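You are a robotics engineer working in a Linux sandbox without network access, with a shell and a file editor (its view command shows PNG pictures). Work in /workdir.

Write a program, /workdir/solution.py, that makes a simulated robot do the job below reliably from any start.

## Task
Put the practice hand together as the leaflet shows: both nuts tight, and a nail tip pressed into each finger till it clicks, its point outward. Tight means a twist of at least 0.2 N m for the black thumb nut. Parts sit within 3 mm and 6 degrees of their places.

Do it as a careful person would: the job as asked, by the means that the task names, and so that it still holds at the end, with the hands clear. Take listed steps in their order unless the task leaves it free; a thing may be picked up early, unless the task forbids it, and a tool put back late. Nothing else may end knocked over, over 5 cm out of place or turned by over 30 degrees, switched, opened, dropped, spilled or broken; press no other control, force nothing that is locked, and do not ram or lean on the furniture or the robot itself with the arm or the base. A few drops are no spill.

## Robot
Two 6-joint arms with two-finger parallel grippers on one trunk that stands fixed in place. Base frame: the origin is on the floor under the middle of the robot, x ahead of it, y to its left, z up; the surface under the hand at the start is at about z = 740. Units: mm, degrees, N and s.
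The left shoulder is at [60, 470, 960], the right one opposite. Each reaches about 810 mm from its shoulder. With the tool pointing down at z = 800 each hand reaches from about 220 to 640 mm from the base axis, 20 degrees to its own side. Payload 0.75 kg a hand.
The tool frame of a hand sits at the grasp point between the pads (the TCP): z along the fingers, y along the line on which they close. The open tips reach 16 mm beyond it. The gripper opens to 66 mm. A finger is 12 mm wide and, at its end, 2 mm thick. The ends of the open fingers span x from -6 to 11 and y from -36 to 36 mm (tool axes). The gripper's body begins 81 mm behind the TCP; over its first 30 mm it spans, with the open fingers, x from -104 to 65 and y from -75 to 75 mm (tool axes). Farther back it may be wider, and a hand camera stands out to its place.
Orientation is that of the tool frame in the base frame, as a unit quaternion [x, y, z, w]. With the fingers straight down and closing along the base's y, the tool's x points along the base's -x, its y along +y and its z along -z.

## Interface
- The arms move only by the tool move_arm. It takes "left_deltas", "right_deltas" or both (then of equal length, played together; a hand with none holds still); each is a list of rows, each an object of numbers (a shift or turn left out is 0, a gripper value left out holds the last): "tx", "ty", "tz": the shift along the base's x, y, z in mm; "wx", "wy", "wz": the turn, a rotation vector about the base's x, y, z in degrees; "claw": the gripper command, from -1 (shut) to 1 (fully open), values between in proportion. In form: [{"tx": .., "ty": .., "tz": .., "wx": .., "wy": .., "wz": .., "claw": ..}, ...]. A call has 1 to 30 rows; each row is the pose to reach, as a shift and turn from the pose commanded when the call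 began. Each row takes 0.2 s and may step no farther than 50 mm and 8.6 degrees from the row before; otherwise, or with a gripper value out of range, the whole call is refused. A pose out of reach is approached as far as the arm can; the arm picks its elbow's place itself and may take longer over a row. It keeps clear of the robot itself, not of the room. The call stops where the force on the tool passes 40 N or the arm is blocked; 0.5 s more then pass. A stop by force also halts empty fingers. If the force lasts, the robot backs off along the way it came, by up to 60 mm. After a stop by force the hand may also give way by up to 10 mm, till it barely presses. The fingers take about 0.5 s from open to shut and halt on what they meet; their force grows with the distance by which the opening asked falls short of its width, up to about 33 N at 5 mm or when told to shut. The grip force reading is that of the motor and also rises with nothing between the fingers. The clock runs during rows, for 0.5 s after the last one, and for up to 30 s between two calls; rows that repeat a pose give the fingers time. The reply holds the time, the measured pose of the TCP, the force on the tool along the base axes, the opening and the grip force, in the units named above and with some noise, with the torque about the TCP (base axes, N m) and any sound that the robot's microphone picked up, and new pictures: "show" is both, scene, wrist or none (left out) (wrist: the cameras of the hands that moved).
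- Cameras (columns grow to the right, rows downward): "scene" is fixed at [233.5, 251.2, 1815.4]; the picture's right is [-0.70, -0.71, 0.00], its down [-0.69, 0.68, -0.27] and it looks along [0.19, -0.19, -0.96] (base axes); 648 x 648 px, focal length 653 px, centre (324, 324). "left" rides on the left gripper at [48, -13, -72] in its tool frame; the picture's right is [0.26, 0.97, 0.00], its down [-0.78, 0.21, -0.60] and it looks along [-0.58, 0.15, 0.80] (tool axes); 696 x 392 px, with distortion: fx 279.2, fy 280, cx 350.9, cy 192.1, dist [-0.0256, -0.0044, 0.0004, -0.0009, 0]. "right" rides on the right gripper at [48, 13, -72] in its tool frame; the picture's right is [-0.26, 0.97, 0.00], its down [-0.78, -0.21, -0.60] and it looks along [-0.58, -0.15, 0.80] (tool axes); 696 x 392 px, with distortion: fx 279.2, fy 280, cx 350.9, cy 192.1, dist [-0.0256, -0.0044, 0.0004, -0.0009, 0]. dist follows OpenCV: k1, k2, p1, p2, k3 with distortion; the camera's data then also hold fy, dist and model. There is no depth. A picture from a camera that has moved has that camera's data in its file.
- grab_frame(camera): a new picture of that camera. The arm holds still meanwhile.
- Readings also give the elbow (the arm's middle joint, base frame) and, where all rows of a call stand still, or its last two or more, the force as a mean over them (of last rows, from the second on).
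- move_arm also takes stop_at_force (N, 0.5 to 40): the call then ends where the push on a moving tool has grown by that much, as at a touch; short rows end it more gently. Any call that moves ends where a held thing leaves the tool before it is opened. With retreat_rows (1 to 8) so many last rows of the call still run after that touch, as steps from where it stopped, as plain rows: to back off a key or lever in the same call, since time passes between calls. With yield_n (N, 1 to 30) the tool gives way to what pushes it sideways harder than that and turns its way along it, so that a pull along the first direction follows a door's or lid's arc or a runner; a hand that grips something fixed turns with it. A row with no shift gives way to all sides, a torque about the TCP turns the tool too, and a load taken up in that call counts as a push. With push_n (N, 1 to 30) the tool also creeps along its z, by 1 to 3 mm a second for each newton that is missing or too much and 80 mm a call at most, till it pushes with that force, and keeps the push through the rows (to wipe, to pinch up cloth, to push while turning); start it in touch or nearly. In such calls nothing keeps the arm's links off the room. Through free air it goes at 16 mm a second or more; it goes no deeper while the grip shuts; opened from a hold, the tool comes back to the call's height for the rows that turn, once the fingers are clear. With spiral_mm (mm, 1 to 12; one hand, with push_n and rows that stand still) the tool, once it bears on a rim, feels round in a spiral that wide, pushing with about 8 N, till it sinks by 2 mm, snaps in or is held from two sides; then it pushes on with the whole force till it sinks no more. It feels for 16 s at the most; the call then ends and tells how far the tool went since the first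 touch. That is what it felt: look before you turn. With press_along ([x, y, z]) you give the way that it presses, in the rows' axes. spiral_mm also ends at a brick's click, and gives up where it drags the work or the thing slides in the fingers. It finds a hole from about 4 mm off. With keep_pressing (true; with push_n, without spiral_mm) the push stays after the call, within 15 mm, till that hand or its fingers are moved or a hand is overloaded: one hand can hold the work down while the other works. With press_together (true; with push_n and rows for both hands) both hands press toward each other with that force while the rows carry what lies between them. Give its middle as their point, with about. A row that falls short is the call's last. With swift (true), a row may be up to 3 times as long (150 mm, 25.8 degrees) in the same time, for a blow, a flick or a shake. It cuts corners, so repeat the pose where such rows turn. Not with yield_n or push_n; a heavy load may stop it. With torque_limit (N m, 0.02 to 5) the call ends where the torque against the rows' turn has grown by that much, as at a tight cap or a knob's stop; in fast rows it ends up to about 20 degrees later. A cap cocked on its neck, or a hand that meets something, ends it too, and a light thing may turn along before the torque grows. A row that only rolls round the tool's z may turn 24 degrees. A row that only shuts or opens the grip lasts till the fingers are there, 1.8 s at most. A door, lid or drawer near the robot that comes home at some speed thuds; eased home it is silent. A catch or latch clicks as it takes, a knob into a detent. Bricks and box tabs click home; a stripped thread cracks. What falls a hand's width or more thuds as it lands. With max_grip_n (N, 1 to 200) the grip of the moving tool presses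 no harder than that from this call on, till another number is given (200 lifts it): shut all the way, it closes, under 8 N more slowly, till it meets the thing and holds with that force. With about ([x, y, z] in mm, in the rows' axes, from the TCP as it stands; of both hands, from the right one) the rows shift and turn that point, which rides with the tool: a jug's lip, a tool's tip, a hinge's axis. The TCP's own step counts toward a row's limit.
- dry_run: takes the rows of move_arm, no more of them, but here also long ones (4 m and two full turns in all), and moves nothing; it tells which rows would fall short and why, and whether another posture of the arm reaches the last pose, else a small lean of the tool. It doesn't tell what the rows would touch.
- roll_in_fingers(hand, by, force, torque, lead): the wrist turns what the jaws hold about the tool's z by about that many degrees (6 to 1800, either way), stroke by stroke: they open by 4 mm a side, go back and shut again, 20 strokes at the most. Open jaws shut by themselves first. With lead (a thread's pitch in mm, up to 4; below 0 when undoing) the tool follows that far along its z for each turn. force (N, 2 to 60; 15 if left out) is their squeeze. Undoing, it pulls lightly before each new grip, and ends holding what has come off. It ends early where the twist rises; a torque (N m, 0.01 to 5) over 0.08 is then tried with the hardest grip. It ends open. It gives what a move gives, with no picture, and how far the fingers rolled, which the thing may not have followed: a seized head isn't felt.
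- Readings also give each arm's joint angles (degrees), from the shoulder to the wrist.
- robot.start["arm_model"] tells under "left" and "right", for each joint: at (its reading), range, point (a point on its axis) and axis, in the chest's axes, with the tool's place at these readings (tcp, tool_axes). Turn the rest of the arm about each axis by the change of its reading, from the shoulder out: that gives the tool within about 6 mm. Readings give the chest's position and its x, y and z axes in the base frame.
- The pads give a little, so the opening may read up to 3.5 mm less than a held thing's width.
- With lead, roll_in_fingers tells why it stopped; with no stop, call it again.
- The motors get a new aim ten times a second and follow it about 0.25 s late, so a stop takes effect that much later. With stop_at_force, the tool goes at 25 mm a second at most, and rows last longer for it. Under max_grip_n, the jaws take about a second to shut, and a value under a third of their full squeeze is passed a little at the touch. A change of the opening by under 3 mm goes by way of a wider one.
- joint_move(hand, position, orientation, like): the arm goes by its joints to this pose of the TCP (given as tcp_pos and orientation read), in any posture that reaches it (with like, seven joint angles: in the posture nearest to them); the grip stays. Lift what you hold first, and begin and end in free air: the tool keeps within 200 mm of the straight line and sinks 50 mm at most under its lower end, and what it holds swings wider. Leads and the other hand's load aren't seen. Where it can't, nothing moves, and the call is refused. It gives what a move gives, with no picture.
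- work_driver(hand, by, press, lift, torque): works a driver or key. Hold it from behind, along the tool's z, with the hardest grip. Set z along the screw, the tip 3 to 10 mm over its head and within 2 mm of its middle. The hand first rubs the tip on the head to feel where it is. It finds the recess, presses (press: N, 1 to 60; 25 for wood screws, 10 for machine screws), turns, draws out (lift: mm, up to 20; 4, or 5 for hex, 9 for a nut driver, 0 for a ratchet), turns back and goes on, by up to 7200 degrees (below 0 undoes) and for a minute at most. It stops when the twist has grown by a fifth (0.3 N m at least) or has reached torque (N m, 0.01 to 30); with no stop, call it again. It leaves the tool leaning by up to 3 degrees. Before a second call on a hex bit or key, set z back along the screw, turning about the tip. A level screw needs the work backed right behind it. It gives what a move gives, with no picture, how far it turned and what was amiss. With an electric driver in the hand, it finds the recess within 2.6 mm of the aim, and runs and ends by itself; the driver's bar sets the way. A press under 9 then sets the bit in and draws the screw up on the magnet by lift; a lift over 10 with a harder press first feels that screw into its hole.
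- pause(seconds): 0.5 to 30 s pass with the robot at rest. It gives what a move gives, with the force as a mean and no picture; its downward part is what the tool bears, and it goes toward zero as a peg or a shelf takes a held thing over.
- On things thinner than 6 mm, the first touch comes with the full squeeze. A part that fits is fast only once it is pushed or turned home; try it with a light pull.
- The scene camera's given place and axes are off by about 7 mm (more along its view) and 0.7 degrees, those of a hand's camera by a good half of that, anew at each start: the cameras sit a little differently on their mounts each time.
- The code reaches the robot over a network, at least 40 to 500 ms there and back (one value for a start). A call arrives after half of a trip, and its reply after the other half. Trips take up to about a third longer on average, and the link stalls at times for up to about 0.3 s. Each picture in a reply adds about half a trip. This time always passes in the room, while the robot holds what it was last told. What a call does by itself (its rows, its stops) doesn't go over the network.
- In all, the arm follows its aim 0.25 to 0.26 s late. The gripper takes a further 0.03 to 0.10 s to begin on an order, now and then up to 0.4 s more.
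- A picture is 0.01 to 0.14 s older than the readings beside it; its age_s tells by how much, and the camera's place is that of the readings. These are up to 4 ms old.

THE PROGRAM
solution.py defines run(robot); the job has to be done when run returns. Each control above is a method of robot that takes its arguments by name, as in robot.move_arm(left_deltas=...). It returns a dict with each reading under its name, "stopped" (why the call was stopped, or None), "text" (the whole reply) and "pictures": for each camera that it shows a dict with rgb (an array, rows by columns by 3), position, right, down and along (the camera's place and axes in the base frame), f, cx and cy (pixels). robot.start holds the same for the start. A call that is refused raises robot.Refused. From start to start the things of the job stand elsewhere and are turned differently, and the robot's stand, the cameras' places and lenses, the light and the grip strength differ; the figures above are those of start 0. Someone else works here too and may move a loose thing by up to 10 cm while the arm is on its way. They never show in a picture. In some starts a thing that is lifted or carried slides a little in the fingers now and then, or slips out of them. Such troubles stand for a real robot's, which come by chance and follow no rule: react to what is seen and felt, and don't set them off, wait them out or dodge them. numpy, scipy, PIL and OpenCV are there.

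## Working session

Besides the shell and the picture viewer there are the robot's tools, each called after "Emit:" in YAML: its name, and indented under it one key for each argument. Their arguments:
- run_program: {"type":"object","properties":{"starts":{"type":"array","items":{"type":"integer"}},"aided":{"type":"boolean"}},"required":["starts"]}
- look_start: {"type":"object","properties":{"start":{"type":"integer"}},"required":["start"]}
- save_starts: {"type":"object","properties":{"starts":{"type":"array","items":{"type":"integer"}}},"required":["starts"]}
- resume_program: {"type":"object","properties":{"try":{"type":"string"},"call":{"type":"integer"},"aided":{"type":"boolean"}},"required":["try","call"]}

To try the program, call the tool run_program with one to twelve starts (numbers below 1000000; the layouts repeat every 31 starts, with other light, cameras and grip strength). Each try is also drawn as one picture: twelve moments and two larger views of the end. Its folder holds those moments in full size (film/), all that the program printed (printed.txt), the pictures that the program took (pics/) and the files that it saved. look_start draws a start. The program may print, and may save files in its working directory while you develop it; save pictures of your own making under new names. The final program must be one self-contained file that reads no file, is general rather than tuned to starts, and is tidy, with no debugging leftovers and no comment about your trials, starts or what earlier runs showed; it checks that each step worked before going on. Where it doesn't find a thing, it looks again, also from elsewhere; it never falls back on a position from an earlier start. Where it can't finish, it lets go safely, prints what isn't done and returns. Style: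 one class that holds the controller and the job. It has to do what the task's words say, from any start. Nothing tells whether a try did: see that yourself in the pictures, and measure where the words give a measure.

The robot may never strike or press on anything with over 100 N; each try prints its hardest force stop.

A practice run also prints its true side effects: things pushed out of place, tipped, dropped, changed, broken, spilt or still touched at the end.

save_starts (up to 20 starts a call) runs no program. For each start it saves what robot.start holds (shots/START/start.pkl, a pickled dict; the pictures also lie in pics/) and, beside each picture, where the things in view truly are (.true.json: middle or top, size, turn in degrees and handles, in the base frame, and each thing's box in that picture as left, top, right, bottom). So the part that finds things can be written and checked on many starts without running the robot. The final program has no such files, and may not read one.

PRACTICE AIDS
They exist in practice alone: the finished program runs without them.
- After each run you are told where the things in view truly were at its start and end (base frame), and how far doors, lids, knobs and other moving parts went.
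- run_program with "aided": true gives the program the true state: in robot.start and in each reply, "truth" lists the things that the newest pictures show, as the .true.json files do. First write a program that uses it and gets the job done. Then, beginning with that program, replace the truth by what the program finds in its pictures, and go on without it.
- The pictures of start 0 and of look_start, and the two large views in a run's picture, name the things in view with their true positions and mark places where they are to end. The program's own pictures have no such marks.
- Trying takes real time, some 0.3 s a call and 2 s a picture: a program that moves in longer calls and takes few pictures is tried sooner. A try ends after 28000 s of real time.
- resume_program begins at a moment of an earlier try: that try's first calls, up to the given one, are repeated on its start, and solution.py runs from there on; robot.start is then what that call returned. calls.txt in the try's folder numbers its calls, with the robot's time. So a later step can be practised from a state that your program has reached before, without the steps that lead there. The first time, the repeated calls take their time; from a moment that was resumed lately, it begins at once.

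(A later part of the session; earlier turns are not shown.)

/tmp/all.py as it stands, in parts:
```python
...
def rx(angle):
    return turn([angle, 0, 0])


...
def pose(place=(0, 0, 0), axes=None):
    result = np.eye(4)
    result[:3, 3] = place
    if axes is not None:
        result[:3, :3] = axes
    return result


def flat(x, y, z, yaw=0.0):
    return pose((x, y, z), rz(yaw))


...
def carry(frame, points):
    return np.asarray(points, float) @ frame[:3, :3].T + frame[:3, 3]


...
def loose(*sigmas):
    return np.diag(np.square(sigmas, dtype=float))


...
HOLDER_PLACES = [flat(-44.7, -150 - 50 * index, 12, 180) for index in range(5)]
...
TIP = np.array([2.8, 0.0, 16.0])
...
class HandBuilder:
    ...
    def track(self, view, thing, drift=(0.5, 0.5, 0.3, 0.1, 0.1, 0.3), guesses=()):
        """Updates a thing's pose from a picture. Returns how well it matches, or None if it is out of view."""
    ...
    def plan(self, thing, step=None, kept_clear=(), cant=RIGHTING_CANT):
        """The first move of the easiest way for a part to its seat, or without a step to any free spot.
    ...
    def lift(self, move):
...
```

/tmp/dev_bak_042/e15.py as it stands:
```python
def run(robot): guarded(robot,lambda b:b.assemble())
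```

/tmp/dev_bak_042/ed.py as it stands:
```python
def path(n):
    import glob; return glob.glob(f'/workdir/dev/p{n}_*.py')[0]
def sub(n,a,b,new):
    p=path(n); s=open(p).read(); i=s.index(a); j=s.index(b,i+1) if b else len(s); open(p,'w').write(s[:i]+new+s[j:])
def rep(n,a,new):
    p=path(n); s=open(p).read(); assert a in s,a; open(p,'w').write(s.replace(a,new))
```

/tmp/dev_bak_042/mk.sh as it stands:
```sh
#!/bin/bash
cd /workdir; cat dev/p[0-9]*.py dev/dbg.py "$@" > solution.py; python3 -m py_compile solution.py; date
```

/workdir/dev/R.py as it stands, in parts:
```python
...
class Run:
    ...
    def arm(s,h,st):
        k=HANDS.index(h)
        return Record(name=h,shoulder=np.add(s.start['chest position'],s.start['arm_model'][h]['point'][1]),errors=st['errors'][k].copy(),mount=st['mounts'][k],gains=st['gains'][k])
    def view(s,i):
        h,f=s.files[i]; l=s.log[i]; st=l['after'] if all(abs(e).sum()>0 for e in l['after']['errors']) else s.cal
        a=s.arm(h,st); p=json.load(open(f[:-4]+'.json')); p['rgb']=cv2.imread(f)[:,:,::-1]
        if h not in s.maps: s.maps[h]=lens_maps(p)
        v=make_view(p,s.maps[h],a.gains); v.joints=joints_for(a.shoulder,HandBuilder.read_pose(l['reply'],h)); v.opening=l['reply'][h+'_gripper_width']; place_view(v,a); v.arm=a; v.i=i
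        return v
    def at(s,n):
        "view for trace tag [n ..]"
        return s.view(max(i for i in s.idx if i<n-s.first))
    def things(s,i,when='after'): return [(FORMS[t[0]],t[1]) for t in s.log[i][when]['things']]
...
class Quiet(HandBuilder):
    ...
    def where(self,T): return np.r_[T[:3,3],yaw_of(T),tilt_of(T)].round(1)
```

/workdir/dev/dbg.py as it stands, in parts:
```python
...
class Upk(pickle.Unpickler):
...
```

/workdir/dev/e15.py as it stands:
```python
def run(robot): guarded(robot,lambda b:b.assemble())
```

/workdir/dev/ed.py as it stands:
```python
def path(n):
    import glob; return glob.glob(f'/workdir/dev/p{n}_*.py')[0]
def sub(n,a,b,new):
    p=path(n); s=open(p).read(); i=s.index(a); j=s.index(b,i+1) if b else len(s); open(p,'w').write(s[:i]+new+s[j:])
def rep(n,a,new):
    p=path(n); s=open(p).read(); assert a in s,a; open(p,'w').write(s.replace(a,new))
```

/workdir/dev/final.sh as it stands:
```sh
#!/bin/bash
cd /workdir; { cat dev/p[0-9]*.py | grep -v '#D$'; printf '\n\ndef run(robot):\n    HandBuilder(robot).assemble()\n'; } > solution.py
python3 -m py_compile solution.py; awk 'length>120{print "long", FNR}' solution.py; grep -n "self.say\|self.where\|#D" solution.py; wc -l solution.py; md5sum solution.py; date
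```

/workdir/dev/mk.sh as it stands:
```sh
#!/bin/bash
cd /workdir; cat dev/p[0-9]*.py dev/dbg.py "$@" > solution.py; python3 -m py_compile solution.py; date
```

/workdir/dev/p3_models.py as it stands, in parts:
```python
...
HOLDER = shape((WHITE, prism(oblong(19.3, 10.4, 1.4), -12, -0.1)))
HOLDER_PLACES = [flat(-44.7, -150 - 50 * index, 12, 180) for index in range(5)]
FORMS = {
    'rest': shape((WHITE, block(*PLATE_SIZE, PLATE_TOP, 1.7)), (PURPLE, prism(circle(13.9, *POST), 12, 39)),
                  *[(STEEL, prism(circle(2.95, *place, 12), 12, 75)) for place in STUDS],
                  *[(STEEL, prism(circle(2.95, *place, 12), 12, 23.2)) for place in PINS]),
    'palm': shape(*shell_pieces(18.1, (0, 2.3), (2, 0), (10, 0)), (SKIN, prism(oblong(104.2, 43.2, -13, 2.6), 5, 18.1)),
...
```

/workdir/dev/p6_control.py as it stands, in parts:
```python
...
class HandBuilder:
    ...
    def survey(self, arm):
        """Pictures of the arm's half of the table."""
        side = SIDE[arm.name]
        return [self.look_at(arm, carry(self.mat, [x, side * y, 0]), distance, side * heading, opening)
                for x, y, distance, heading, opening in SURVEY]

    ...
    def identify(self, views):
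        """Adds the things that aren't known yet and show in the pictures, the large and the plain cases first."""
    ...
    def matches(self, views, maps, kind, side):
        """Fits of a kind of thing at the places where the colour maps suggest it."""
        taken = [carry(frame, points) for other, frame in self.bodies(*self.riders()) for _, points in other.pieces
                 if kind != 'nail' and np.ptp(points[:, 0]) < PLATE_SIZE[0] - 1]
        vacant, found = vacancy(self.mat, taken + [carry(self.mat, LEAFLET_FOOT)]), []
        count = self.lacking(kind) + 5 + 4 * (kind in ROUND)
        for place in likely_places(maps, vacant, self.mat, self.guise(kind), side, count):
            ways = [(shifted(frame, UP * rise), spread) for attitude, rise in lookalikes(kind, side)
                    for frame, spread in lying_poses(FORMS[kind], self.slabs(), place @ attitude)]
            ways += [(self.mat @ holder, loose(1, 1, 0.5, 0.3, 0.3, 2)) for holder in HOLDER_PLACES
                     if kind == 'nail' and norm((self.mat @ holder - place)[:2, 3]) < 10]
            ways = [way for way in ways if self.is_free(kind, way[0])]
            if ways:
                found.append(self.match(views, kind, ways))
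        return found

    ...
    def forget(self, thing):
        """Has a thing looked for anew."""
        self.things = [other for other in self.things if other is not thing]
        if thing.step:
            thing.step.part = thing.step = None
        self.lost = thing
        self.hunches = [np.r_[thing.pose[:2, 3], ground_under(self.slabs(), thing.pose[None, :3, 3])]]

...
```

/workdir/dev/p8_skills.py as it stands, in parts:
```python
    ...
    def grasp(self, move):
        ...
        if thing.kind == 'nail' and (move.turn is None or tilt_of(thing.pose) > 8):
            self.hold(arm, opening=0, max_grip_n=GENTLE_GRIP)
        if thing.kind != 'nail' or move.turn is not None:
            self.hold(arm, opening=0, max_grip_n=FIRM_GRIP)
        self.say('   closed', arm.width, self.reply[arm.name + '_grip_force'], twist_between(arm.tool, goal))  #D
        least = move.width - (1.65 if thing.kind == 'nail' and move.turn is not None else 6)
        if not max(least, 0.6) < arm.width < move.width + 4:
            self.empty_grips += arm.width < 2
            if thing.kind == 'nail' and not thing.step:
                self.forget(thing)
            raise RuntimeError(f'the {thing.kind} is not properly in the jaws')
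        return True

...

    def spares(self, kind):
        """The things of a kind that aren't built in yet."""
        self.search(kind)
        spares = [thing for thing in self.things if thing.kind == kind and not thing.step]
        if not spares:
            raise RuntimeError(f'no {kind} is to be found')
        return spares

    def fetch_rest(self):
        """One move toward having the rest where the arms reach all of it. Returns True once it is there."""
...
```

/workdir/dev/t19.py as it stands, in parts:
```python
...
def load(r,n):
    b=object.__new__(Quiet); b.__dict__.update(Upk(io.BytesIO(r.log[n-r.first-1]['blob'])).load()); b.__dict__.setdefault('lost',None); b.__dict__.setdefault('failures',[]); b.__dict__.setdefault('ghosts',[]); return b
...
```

View /workdir/v/a.png

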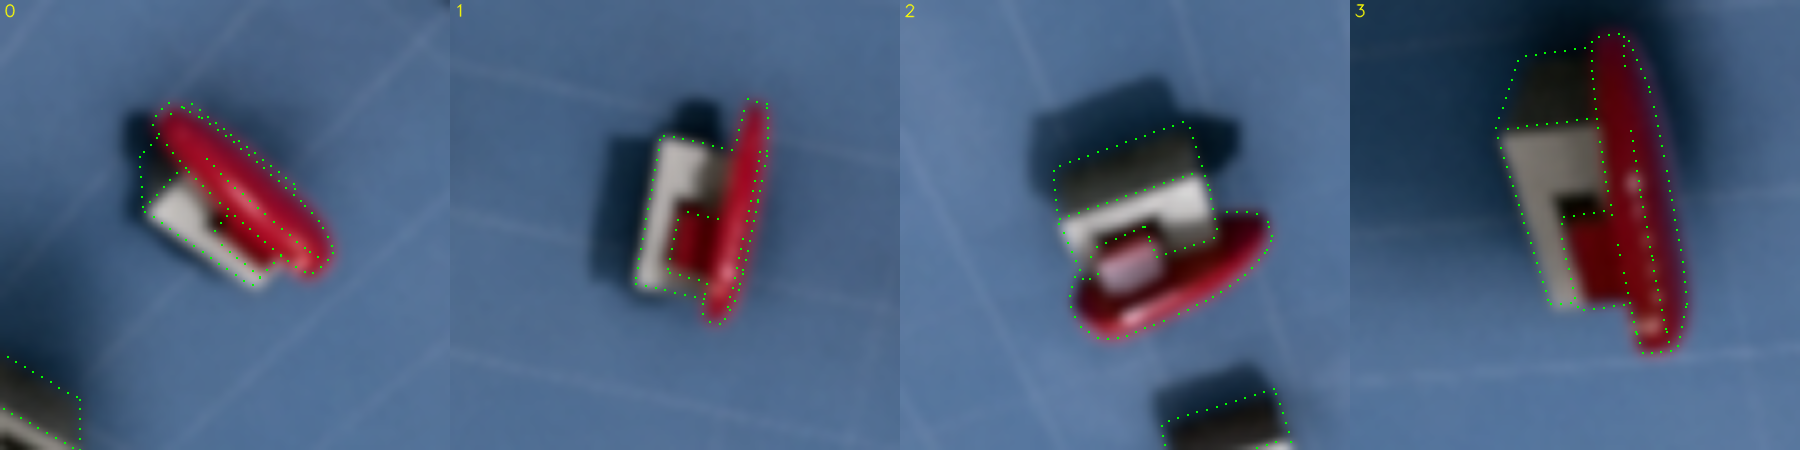

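```bash
cd /workdir/dev; python3 - <<'EOF'
from ed import *
rep(3,"""HOLDER_PLACES = [flat(-44.7, -150 - 50 * index, 12, 180) for index in range(5)]
""","""HOLDER_PLACES = [flat(-44.7, -150 - 50 * index, 12, 180) for index in range(5)]
# How a nail may be on its holder, each with its spread: plugged in, or hanging by its peg at either side.
PERCHES = [(pose(), loose(1, 1, 0.5, 0.3, 0.3, 2)),
           *[(pose((0, -5 * side, 2.5), rx(90 * side)), loose(2, 1, 1, 8, 8, 8)) for side in (1, -1)]]
""")
rep(6,"""            ways += [(self.mat @ holder, loose(1, 1, 0.5, 0.3, 0.3, 2)) for holder in HOLDER_PLACES
""","""            ways += [(self.mat @ holder @ perch, spread) for holder in HOLDER_PLACES for perch, spread in PERCHES
""")
rep(8,"""            if thing.kind == 'nail' and not thing.step:
                self.forget(thing)
            raise""","""            if thing.kind == 'nail' and move.turn is not None and 2 < arm.width < 5:
                # Caught on edge, it is better put down on clear ground than let go here.
                self.lift(move)
            elif thing.kind == 'nail' and not thing.step:
                self.forget(thing)
            raise""")
rep(8,"""        if not spares:
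            raise RuntimeError(f'no {kind} is to be found')
""","""        if not spares:
            if self.mishaps % 3 == 2:
                self.take_stock()
            raise RuntimeError(f'no {kind} is to be found')
""")
rep(8,"""    def spares(self, kind):
""","""    def take_stock(self):
        \"\"\"Finds all loose parts anew, as one may have been taken for another or lie where another one was.\"\"\"
        views = [view for arm in self.arms for view in self.survey(arm)]
        self.things = [thing for thing in self.things if thing.step or thing is self.rest]
        self.identify(views)

    def spares(self, kind):
""")
EOF
sed -n 1,140p p7_choose.py; sed -n 186,254p p6_control.py
```

```text
    # ------------------------------------------------------------ choosing grips and places

    def seat_of(self, step):
        """Where a step's part belongs now."""
        if step.base is None:
            return self.rest.pose @ step.seat
        return (step.base.part.pose if step.base.part else self.seat_of(step.base)) @ step.seat

    def free_spots(self, thing, kept_clear=()):
        """Poses in which a part can be put down flat, with room for the jaws round it."""
        taken = [carry(frame, form.points) for form, frame in self.bodies(thing) + list(kept_clear)]
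        room = cv2.distanceTransform(vacancy(self.mat, taken), cv2.DIST_L2, 3) * CELL
        spots = SPOTS[::12] if thing.kind in ROUND and not is_toppled(thing) else SPOTS
        points = footprint(thing.form) @ spots[:, :2, :3].transpose(0, 2, 1) + spots[:, None, :2, 3]
        room = sample(room, (points - MAP_CORNER) / CELL).min(axis=1)
        on_mat = (abs(points) < MAT_SIZE / 2 - (25 if thing.kind == 'nail' else 4)).all(axis=(1, 2))
        beside = ((abs(points) > [-1, MAT_SIZE[1] / 2 + 16]) & (abs(points) < [175, TABLE_SIDE - 60])).all(axis=(1, 2))
        chosen = self.dice.permutation(np.nonzero((on_mat | beside) & (room > 16))[0])[:500]
        spots = self.mat @ spots[chosen]
        spots[beside[chosen], 2, 3] = TABLE_TOP
        perches = [rider.pose @ flat(45, y, 14) for rider in self.riders() for y in (-20, 20)
                   if (rider.kind, thing.kind) == ('dome', 'nut')]
        costs = np.maximum(40 - room[chosen], 0) / 50 + beside[chosen] * is_toppled(thing)
        if thing.kind == 'nail':
            costs = 3 * costs + norm((spots - self.mat @ HOLDER_PLACES[2])[:, :2, 3], axis=1) / 200
        return np.array([*spots, *perches]), np.r_[costs, np.ones(len(perches))]

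    def awkwardness(self, rests):
        """What the nuts and the nails would cost the arms, with a margin, for each of many poses of the rest."""
        total, margin = 0, pose([6, 0, 16])
        for step in self.steps:
            seats = (margin @ rests @ inverse(self.rest.pose) @ self.seat_of(step))[..., None, :, :]
            if step.kind == 'nut':
                costs = [strain(arm, seats @ turns_of('bolster') @ SCREWING) for arm in self.arms]
            elif step.kind == 'nail':
                grips = grips_for('nail')
                tipping = np.maximum(-(inverse(self.mat) @ seats)[..., 0, 3] - MAT_SIZE[0] / 2 - 10, 0) / 5
                costs = [strain(arm, seats @ grips.tools) + strain(arm, self.mat @ HOLDER_PLACES[2] @ grips.tools) +
                         grips.costs + tipping for arm in self.arms]
            else:
                continue
            total += np.interp(np.min(costs, axis=(0, -1)), (0, 6, OUT_OF_REACH, 200), (0, 6, 12, 100))
        return total

    def leeway(self, rests):
        """How much room poses of the rest leave to the nails' holders, the mat's front edge and the leaflet."""
        local = inverse(self.mat) @ rests
        back = local[..., 0, 3] + abs(local[..., 0, :2]) @ PLATE_SIZE / 2
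        return np.min([plate_gaps(local, np.array([place[:3, 3] for place in HOLDER_PLACES[:2]])) - 30,
                       local[..., 0, 3] + MAT_SIZE[0] / 2 - 35, TABLE_BACK - 25 - back], axis=0)

    def plan_drag(self, leniency):
        """The next pull of the rest toward a place within reach, or None if it is near enough."""
        here, places = self.rest.pose, self.mat @ REST_PLACES
        places = places[self.leeway(places) > 3]
        costs = self.awkwardness(places) + pull_effort(here, places) / 2
        target = places[costs.argmin()]
        self.say('DRAG', self.where(here)[[0, 1, 3]].round(), self.awkwardness(here).round(1), self.where(target)[[0, 1, 3]].round(), self.awkwardness(target).round(1))  #D
        if self.awkwardness(here) < costs.min() + leniency and self.leeway(here) > -12:
            return None
        pulls = PULLS.reshape(-1, *PULLS.shape[2:])
        firsts = here @ pulls
        seconds = firsts[:, :, None, None] @ pulls[:, ::2]
        least = min(self.leeway(here), 0) - 0.1
        handles = np.repeat([[*place, 1] for place, _ in HANDLES], PULLS.shape[1], axis=0)[:, None, :, None]
        barred = []
        for legs in (firsts, seconds):
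            stretch = [norm((legs @ handles)[..., :2, 0] - arm.shoulder[:2], axis=-1) for arm in self.arms]
            too_far = np.maximum.accumulate(stretch, axis=-1).min(axis=0) > 690 - 25 * min(self.mishaps, 3)
            barred.append(too_far | (np.minimum.accumulate(self.leeway(legs), axis=-1) < least))
        lengths = np.arange(pulls.shape[1])
        costs = 3 * pull_effort(seconds, target) + OUT_OF_REACH * barred[1] + (lengths / 12 + 0.4 * (lengths > 0))[::2]
        costs += (OUT_OF_REACH * (barred[0] | (lengths == 0)) + lengths / 12)[..., None, None]
        shortlist = np.argsort(costs, axis=None)[:600]
        first, length, second, more = (index[:, None] for index in np.unravel_index(shortlist, costs.shape))
        ways = np.hstack([firsts[first, np.minimum(lengths, length)],
                          seconds[first, length, second, np.minimum(lengths[:seconds.shape[3]], more)]])
        things = [thing for thing in self.things if thing.kind not in ('rest', 'nail') and not thing.step]
        gaps = np.array([plate_gaps(ways, carry(thing.pose, footprint(thing.form))) for thing in things])
        hits = gaps < np.minimum(gaps[..., :1] - 1, 14) + (gaps[..., :1] < 1)
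        best = (costs.flat[shortlist] + hits.any(axis=2).sum(axis=0)).argmin()
        way = ways[best, :length[best, 0] + 1]
        return Record(way=way, handle=handles[first[best, 0], 0, :3, 0], swept=ways[best, ::2],
                      in_the_way=[thing for thing, hit in zip(things, hits) if hit[best, :len(way)].any()])

    def crowding(self, tool, width, ignored):
        """What it costs to have the jaws round a part here, for want of room."""
        room = self.clearance(tool, min(width + 5, WIDE_OPEN), None, ignored)
        return OUT_OF_REACH if room < -self.mishaps / 4 else max(3 - room, 0) / 6

    def easiest_grip(self, thing, way, tools, costs, width, ignored):
        """The arm and the grip that best follow a thing through a series of poses."""
        costs = costs + np.array([strain(arm, way[:, None] @ tools).max(axis=0) for arm in self.arms])
        costs += self.dice.random(costs.shape) * self.mishaps / 2 + [[0.4 * arm.parked] for arm in self.arms]
        cost, hand, row = min((costs[hand, row] + self.crowding(way[0] @ tools[row], width, ignored), hand, row)
                              for hand, row in zip(*np.divmod(np.argsort(costs, axis=None)[:25], len(tools))))
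        return Record(cost=cost, arm=self.arms[hand], thing=thing, grip=tools[row], width=width, ignored=ignored,
                      turn=None)

    def plan(self, thing, step=None, kept_clear=(), cant=RIGHTING_CANT):
        """The first move of the easiest way for a part to its seat, or without a step to any free spot.

        Where no single grip will do, the part is put down and gripped anew, twice at most. A toppled part is righted
        first, and if that can't be done where it lies, it is moved to where it can.
        """
        grips, attitude, turns = grips_for(thing.kind), resting(thing.kind), turns_of(thing.kind)
        if is_toppled(thing):
            step, (grips, attitude) = None, righting(thing.kind, thing.pose, cant)
        spots, spot_costs = self.free_spots(thing, kept_clear)
        spots, spot_costs = spots @ attitude, spot_costs + 10 * bool(step and step.kind == 'nail')
        if not cant:
            later = spots[:, None] @ righting(thing.kind, thing.pose, RIGHTING_CANT)[0].tools
            spot_costs += np.min([strain(arm, later) for arm in self.arms], axis=(0, 2), initial=10)
            spot_costs += self.dice.random(len(spots))
        seats = self.seat_of(step) @ turns if step else turns[:0]
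        frames = np.concatenate([[thing.pose], seats, spots])
        at_seat, at_spot = slice(1, 1 + len(seats)), slice(1 + len(seats), None)
        tools = frames[None] @ grips.landings[:, None]
        tools[:, 0] = thing.pose @ grips.tools
        raised = tools.copy()
        raised[..., 2, 3] += 25
        raised[:, at_seat, 2, 3] += step.entry - 15 if step else 0
        if cant and thing.kind in RIMS and is_on_back(thing.pose):
            raised[:, 1:] = spots @ pose(thing.form.half[0] * VAULT) @ grips.landings[:, None]
        costs = np.array([np.maximum(strain(arm, tools), strain(arm, raised)) for arm in self.arms])
        costs[..., at_seat] += grips.seating[:, None]
        costs[..., 0] += 1 + tools[:, 0, 2, 2] + self.dice.random(costs.shape[:2]) * min(self.mishaps, 3) / 6
        for failed in self.failures:
            if failed.thing.kind == thing.kind:
                unlike = norm((grips.tools - failed.grip) @ pose(TIP, 15 * rx(0)), axis=(1, 2))
                costs[..., 0] += 0.8 * np.exp(-(unlike / 8) ** 2)
        checked, ignored = set(), [thing] + ([step.base.part] if step and step.kind == 'nail' else [])
        while len(checked) < 300:
            to_go = np.r_[OUT_OF_REACH, np.zeros(len(seats)), np.add(spot_costs, OUT_OF_REACH * bool(step))]
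            for legs in range(3):
                onward = costs + to_go
                totals = costs + (grips.costs + onward.min(axis=2))[..., None]
                if totals[..., 0].min() < RELAY_COST * (legs + 1):
                    break
            for part in moving:
                least = min(least, gap(part, body, max(least, 0)))
        return least

    def travel(self, arm, goal, opening=None):
        """Goes to a pose by the lowest way that is clear, once the other arm is out of the way."""
        for other in self.arms:
            if other is not arm and not other.parked:
                self.park(other)
        arm.parked = False
        self.swing(arm, goal, opening)

    def swing(self, arm, goal, opening=None):
        far = norm((goal - arm.tool)[:2, 3]) > 60
        for rise in (0, 12, 25, 40, 60, 85, 120):
            level = max(arm.tool[2, 3], goal[2, 3], far * (MAT_TOP + 62)) + rise
            first, last = (shifted(tool, UP * (level - tool[2, 3])) for tool in (arm.tool, goal))
            across = self.off_the_wall(sweep(arm, first, last))
            if self.mat is None or all(self.clearance(tool, max(arm.width, opening or 0), arm.held) > 8 + 6 * far
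                                       for tool in [first] + steps_along(across, 18, 12)):
                break
        way = steps_along(sweep(arm, arm.tool, first), 20) + steps_along(across, 36, 8)
        self.follow(arm, way + steps_along(sweep(arm, last, goal), 20) + [goal], opening=opening)
        self.learn_lag(arm)

    def off_the_wall(self, way):
        """Bends a way so that the tool keeps clear of the wall beside the table."""
        def at(share):
            tool = way(share)
            across = carry(inverse(self.mat) @ tool, GRIPPER_HULL)[:, 1].min()
            return shifted(tool, self.mat[:3, 1] * max(15 - TABLE_SIDE - across, 0))

        return way if self.mat is None else at

    def park(self, arm):
        self.swing(arm, pose([300, 440 * SIDE[arm.name], 960], DOWN))
        arm.parked = True

    # ------------------------------------------------------------ seeing

    def bodies(self, *ignored):
        things = [(thing.form, thing.pose) for thing in self.things if not any(thing is other for other in ignored)]
        return things + [(HOLDER, self.mat @ place) for place in HOLDER_PLACES]

    def look(self, arm):
        self.hold(arm, show='wrist')
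        view = make_view(self.reply['pictures'][arm.name], arm.maps, arm.gains)
        view.joints, view.opening = arm.joints, arm.width
        place_view(view, arm)
        return view

    def viewpoint(self, arm, point, distance, heading, lean):
        """A tool pose from which the clear part of the picture shows a point, with about this lean of the sight."""
        sight = unit(arm.mount[:3, :3] @ [0, -0.38, 1])
        sideways = unit(np.cross(point - arm.shoulder, UP))
        for slant in range(0, 60, 8):
            for change in (0, -45, 45, -90, 90, 180):
                axes = turn(sideways * slant) @ tool_axes(heading + change, lean - 12)
                tool = pose(point - axes @ (sight * distance + arm.mount[:3, 3]), axes)
                if strain(arm, tool) < 1 and self.clearance(tool, WIDE_OPEN) > 24:
                    return tool
        return None

    def look_at(self, arm, point, distance, heading, opening=WIDE_OPEN, lean=0):
        tool = self.viewpoint(arm, point, distance, heading, lean)
        if tool is not None:
            self.travel(arm, tool, None if arm.held else opening)
        return self.look(arm)
```

```bash
cd /workdir/dev; bash mk.sh dev/e15.py; cat > t64.py <<'EOF'
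from R import *
import io
r=Run(42,462)
b=object.__new__(Quiet); b.__dict__.update(Upk(io.BytesIO(r.log[705]['blob'])).load())
for vs in ([r.view(i) for i in r.idx if 701<i<712][:3],[r.view(i) for i in r.idx if 766<i<780][:3],[r.view(i) for i in r.idx if 716<i<735]):
    n=len(b.things); b.identify(vs)
    for t in b.things[n:]:
        m=b.plan(t,b.steps[-2]); print('plan',round(m.cost,1),m.arm.name,carry(m.grip,TIP),m.width,b.where(m.goal),b.where(t.pose@m.grip))
        print(b.track(r.at(765),t,(2,2,.5,1,1,2)))
    b.things=b.things[:n]
EOF
python3 t64.py 2>&1 | tail -20 | cut -c1-200; python3 t32.py 42:458 42:461
```

```text
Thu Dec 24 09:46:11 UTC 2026
Traceback (most recent call last):
  File "/workdir/dev/t64.py", line 4, in <module>
    b=object.__new__(Quiet); b.__dict__.update(Upk(io.BytesIO(r.log[705]['blob'])).load())
                                               ^^^
NameError: name 'Upk' is not defined
42:458 nai98?[ 415. -273.] nut97/39 nai95?[ 415. -323.] ris95/21 
42:461 pal76 nai97?[ 407. -278.] nai97?[ 406. -328.] 
```

```bash
cd /workdir/dev; sed -i 's/^import io$/import io\nclass Upk(pickle.Unpickler):\n    def persistent_load(s,k): return FORMS[k]\n    def find_class(s,m,n): return globals()[n] if n=="Record" else super().find_class(m,n)/' t64.py; python3 t64.py 2>&1 | tail -20 | cut -c1-200
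```

```text
found nail 0.83 [ 456.1 -276.5 760.9 179.9 93. ] 0.85
plan 1.1 right [ 5.3  -1.93  0.88] 28.5 [ 524.4 -282.4  753.1   -5.1   63. ] [ 451.2 -268.8  772.8  -90.1  165. ]
track nail 0.78 116 [ 0.03 -0.08 -0.13 -0.93 0.24 -1.1 ] [0.38 0.17 0.48 0.91 1.55 0.55]
0.7818795430469914
found nail 0.81 [ 456. -276.4 760.5 179.7 93.9] 0.89
plan 1.2 right [ 5.25 -1.95  0.92] 28.5 [ 524.6 -257.4  753.    -4.3   63.9] [ 451.1 -268.8  772.6  -90.3  165. ]
track nail 0.8 115 [ 0.29 -0.26 -0.05 -0.75 0.04 -1.03] [0.42 0.17 0.5 0.91 1.65 0.56]
0.8018840231406847
```

```bash
cd /workdir/dev
bash final.sh; python3 lint.py | head -4; cp ../solution.py /tmp/final_0950.py; bash mk.sh dev/e15.py; df -h /workdir | tail -1
```

```text
2330 solution.py
f317383efabf21d674e172d03d646362  solution.py
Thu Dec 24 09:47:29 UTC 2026
unused top ['run']
['HandBuilder'] unused methods ['__init__']
attr stored only set()
# Degrees that each joint gives under one N m.
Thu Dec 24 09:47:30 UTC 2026
/dev/vda        252G   18G   64G  23% /
```

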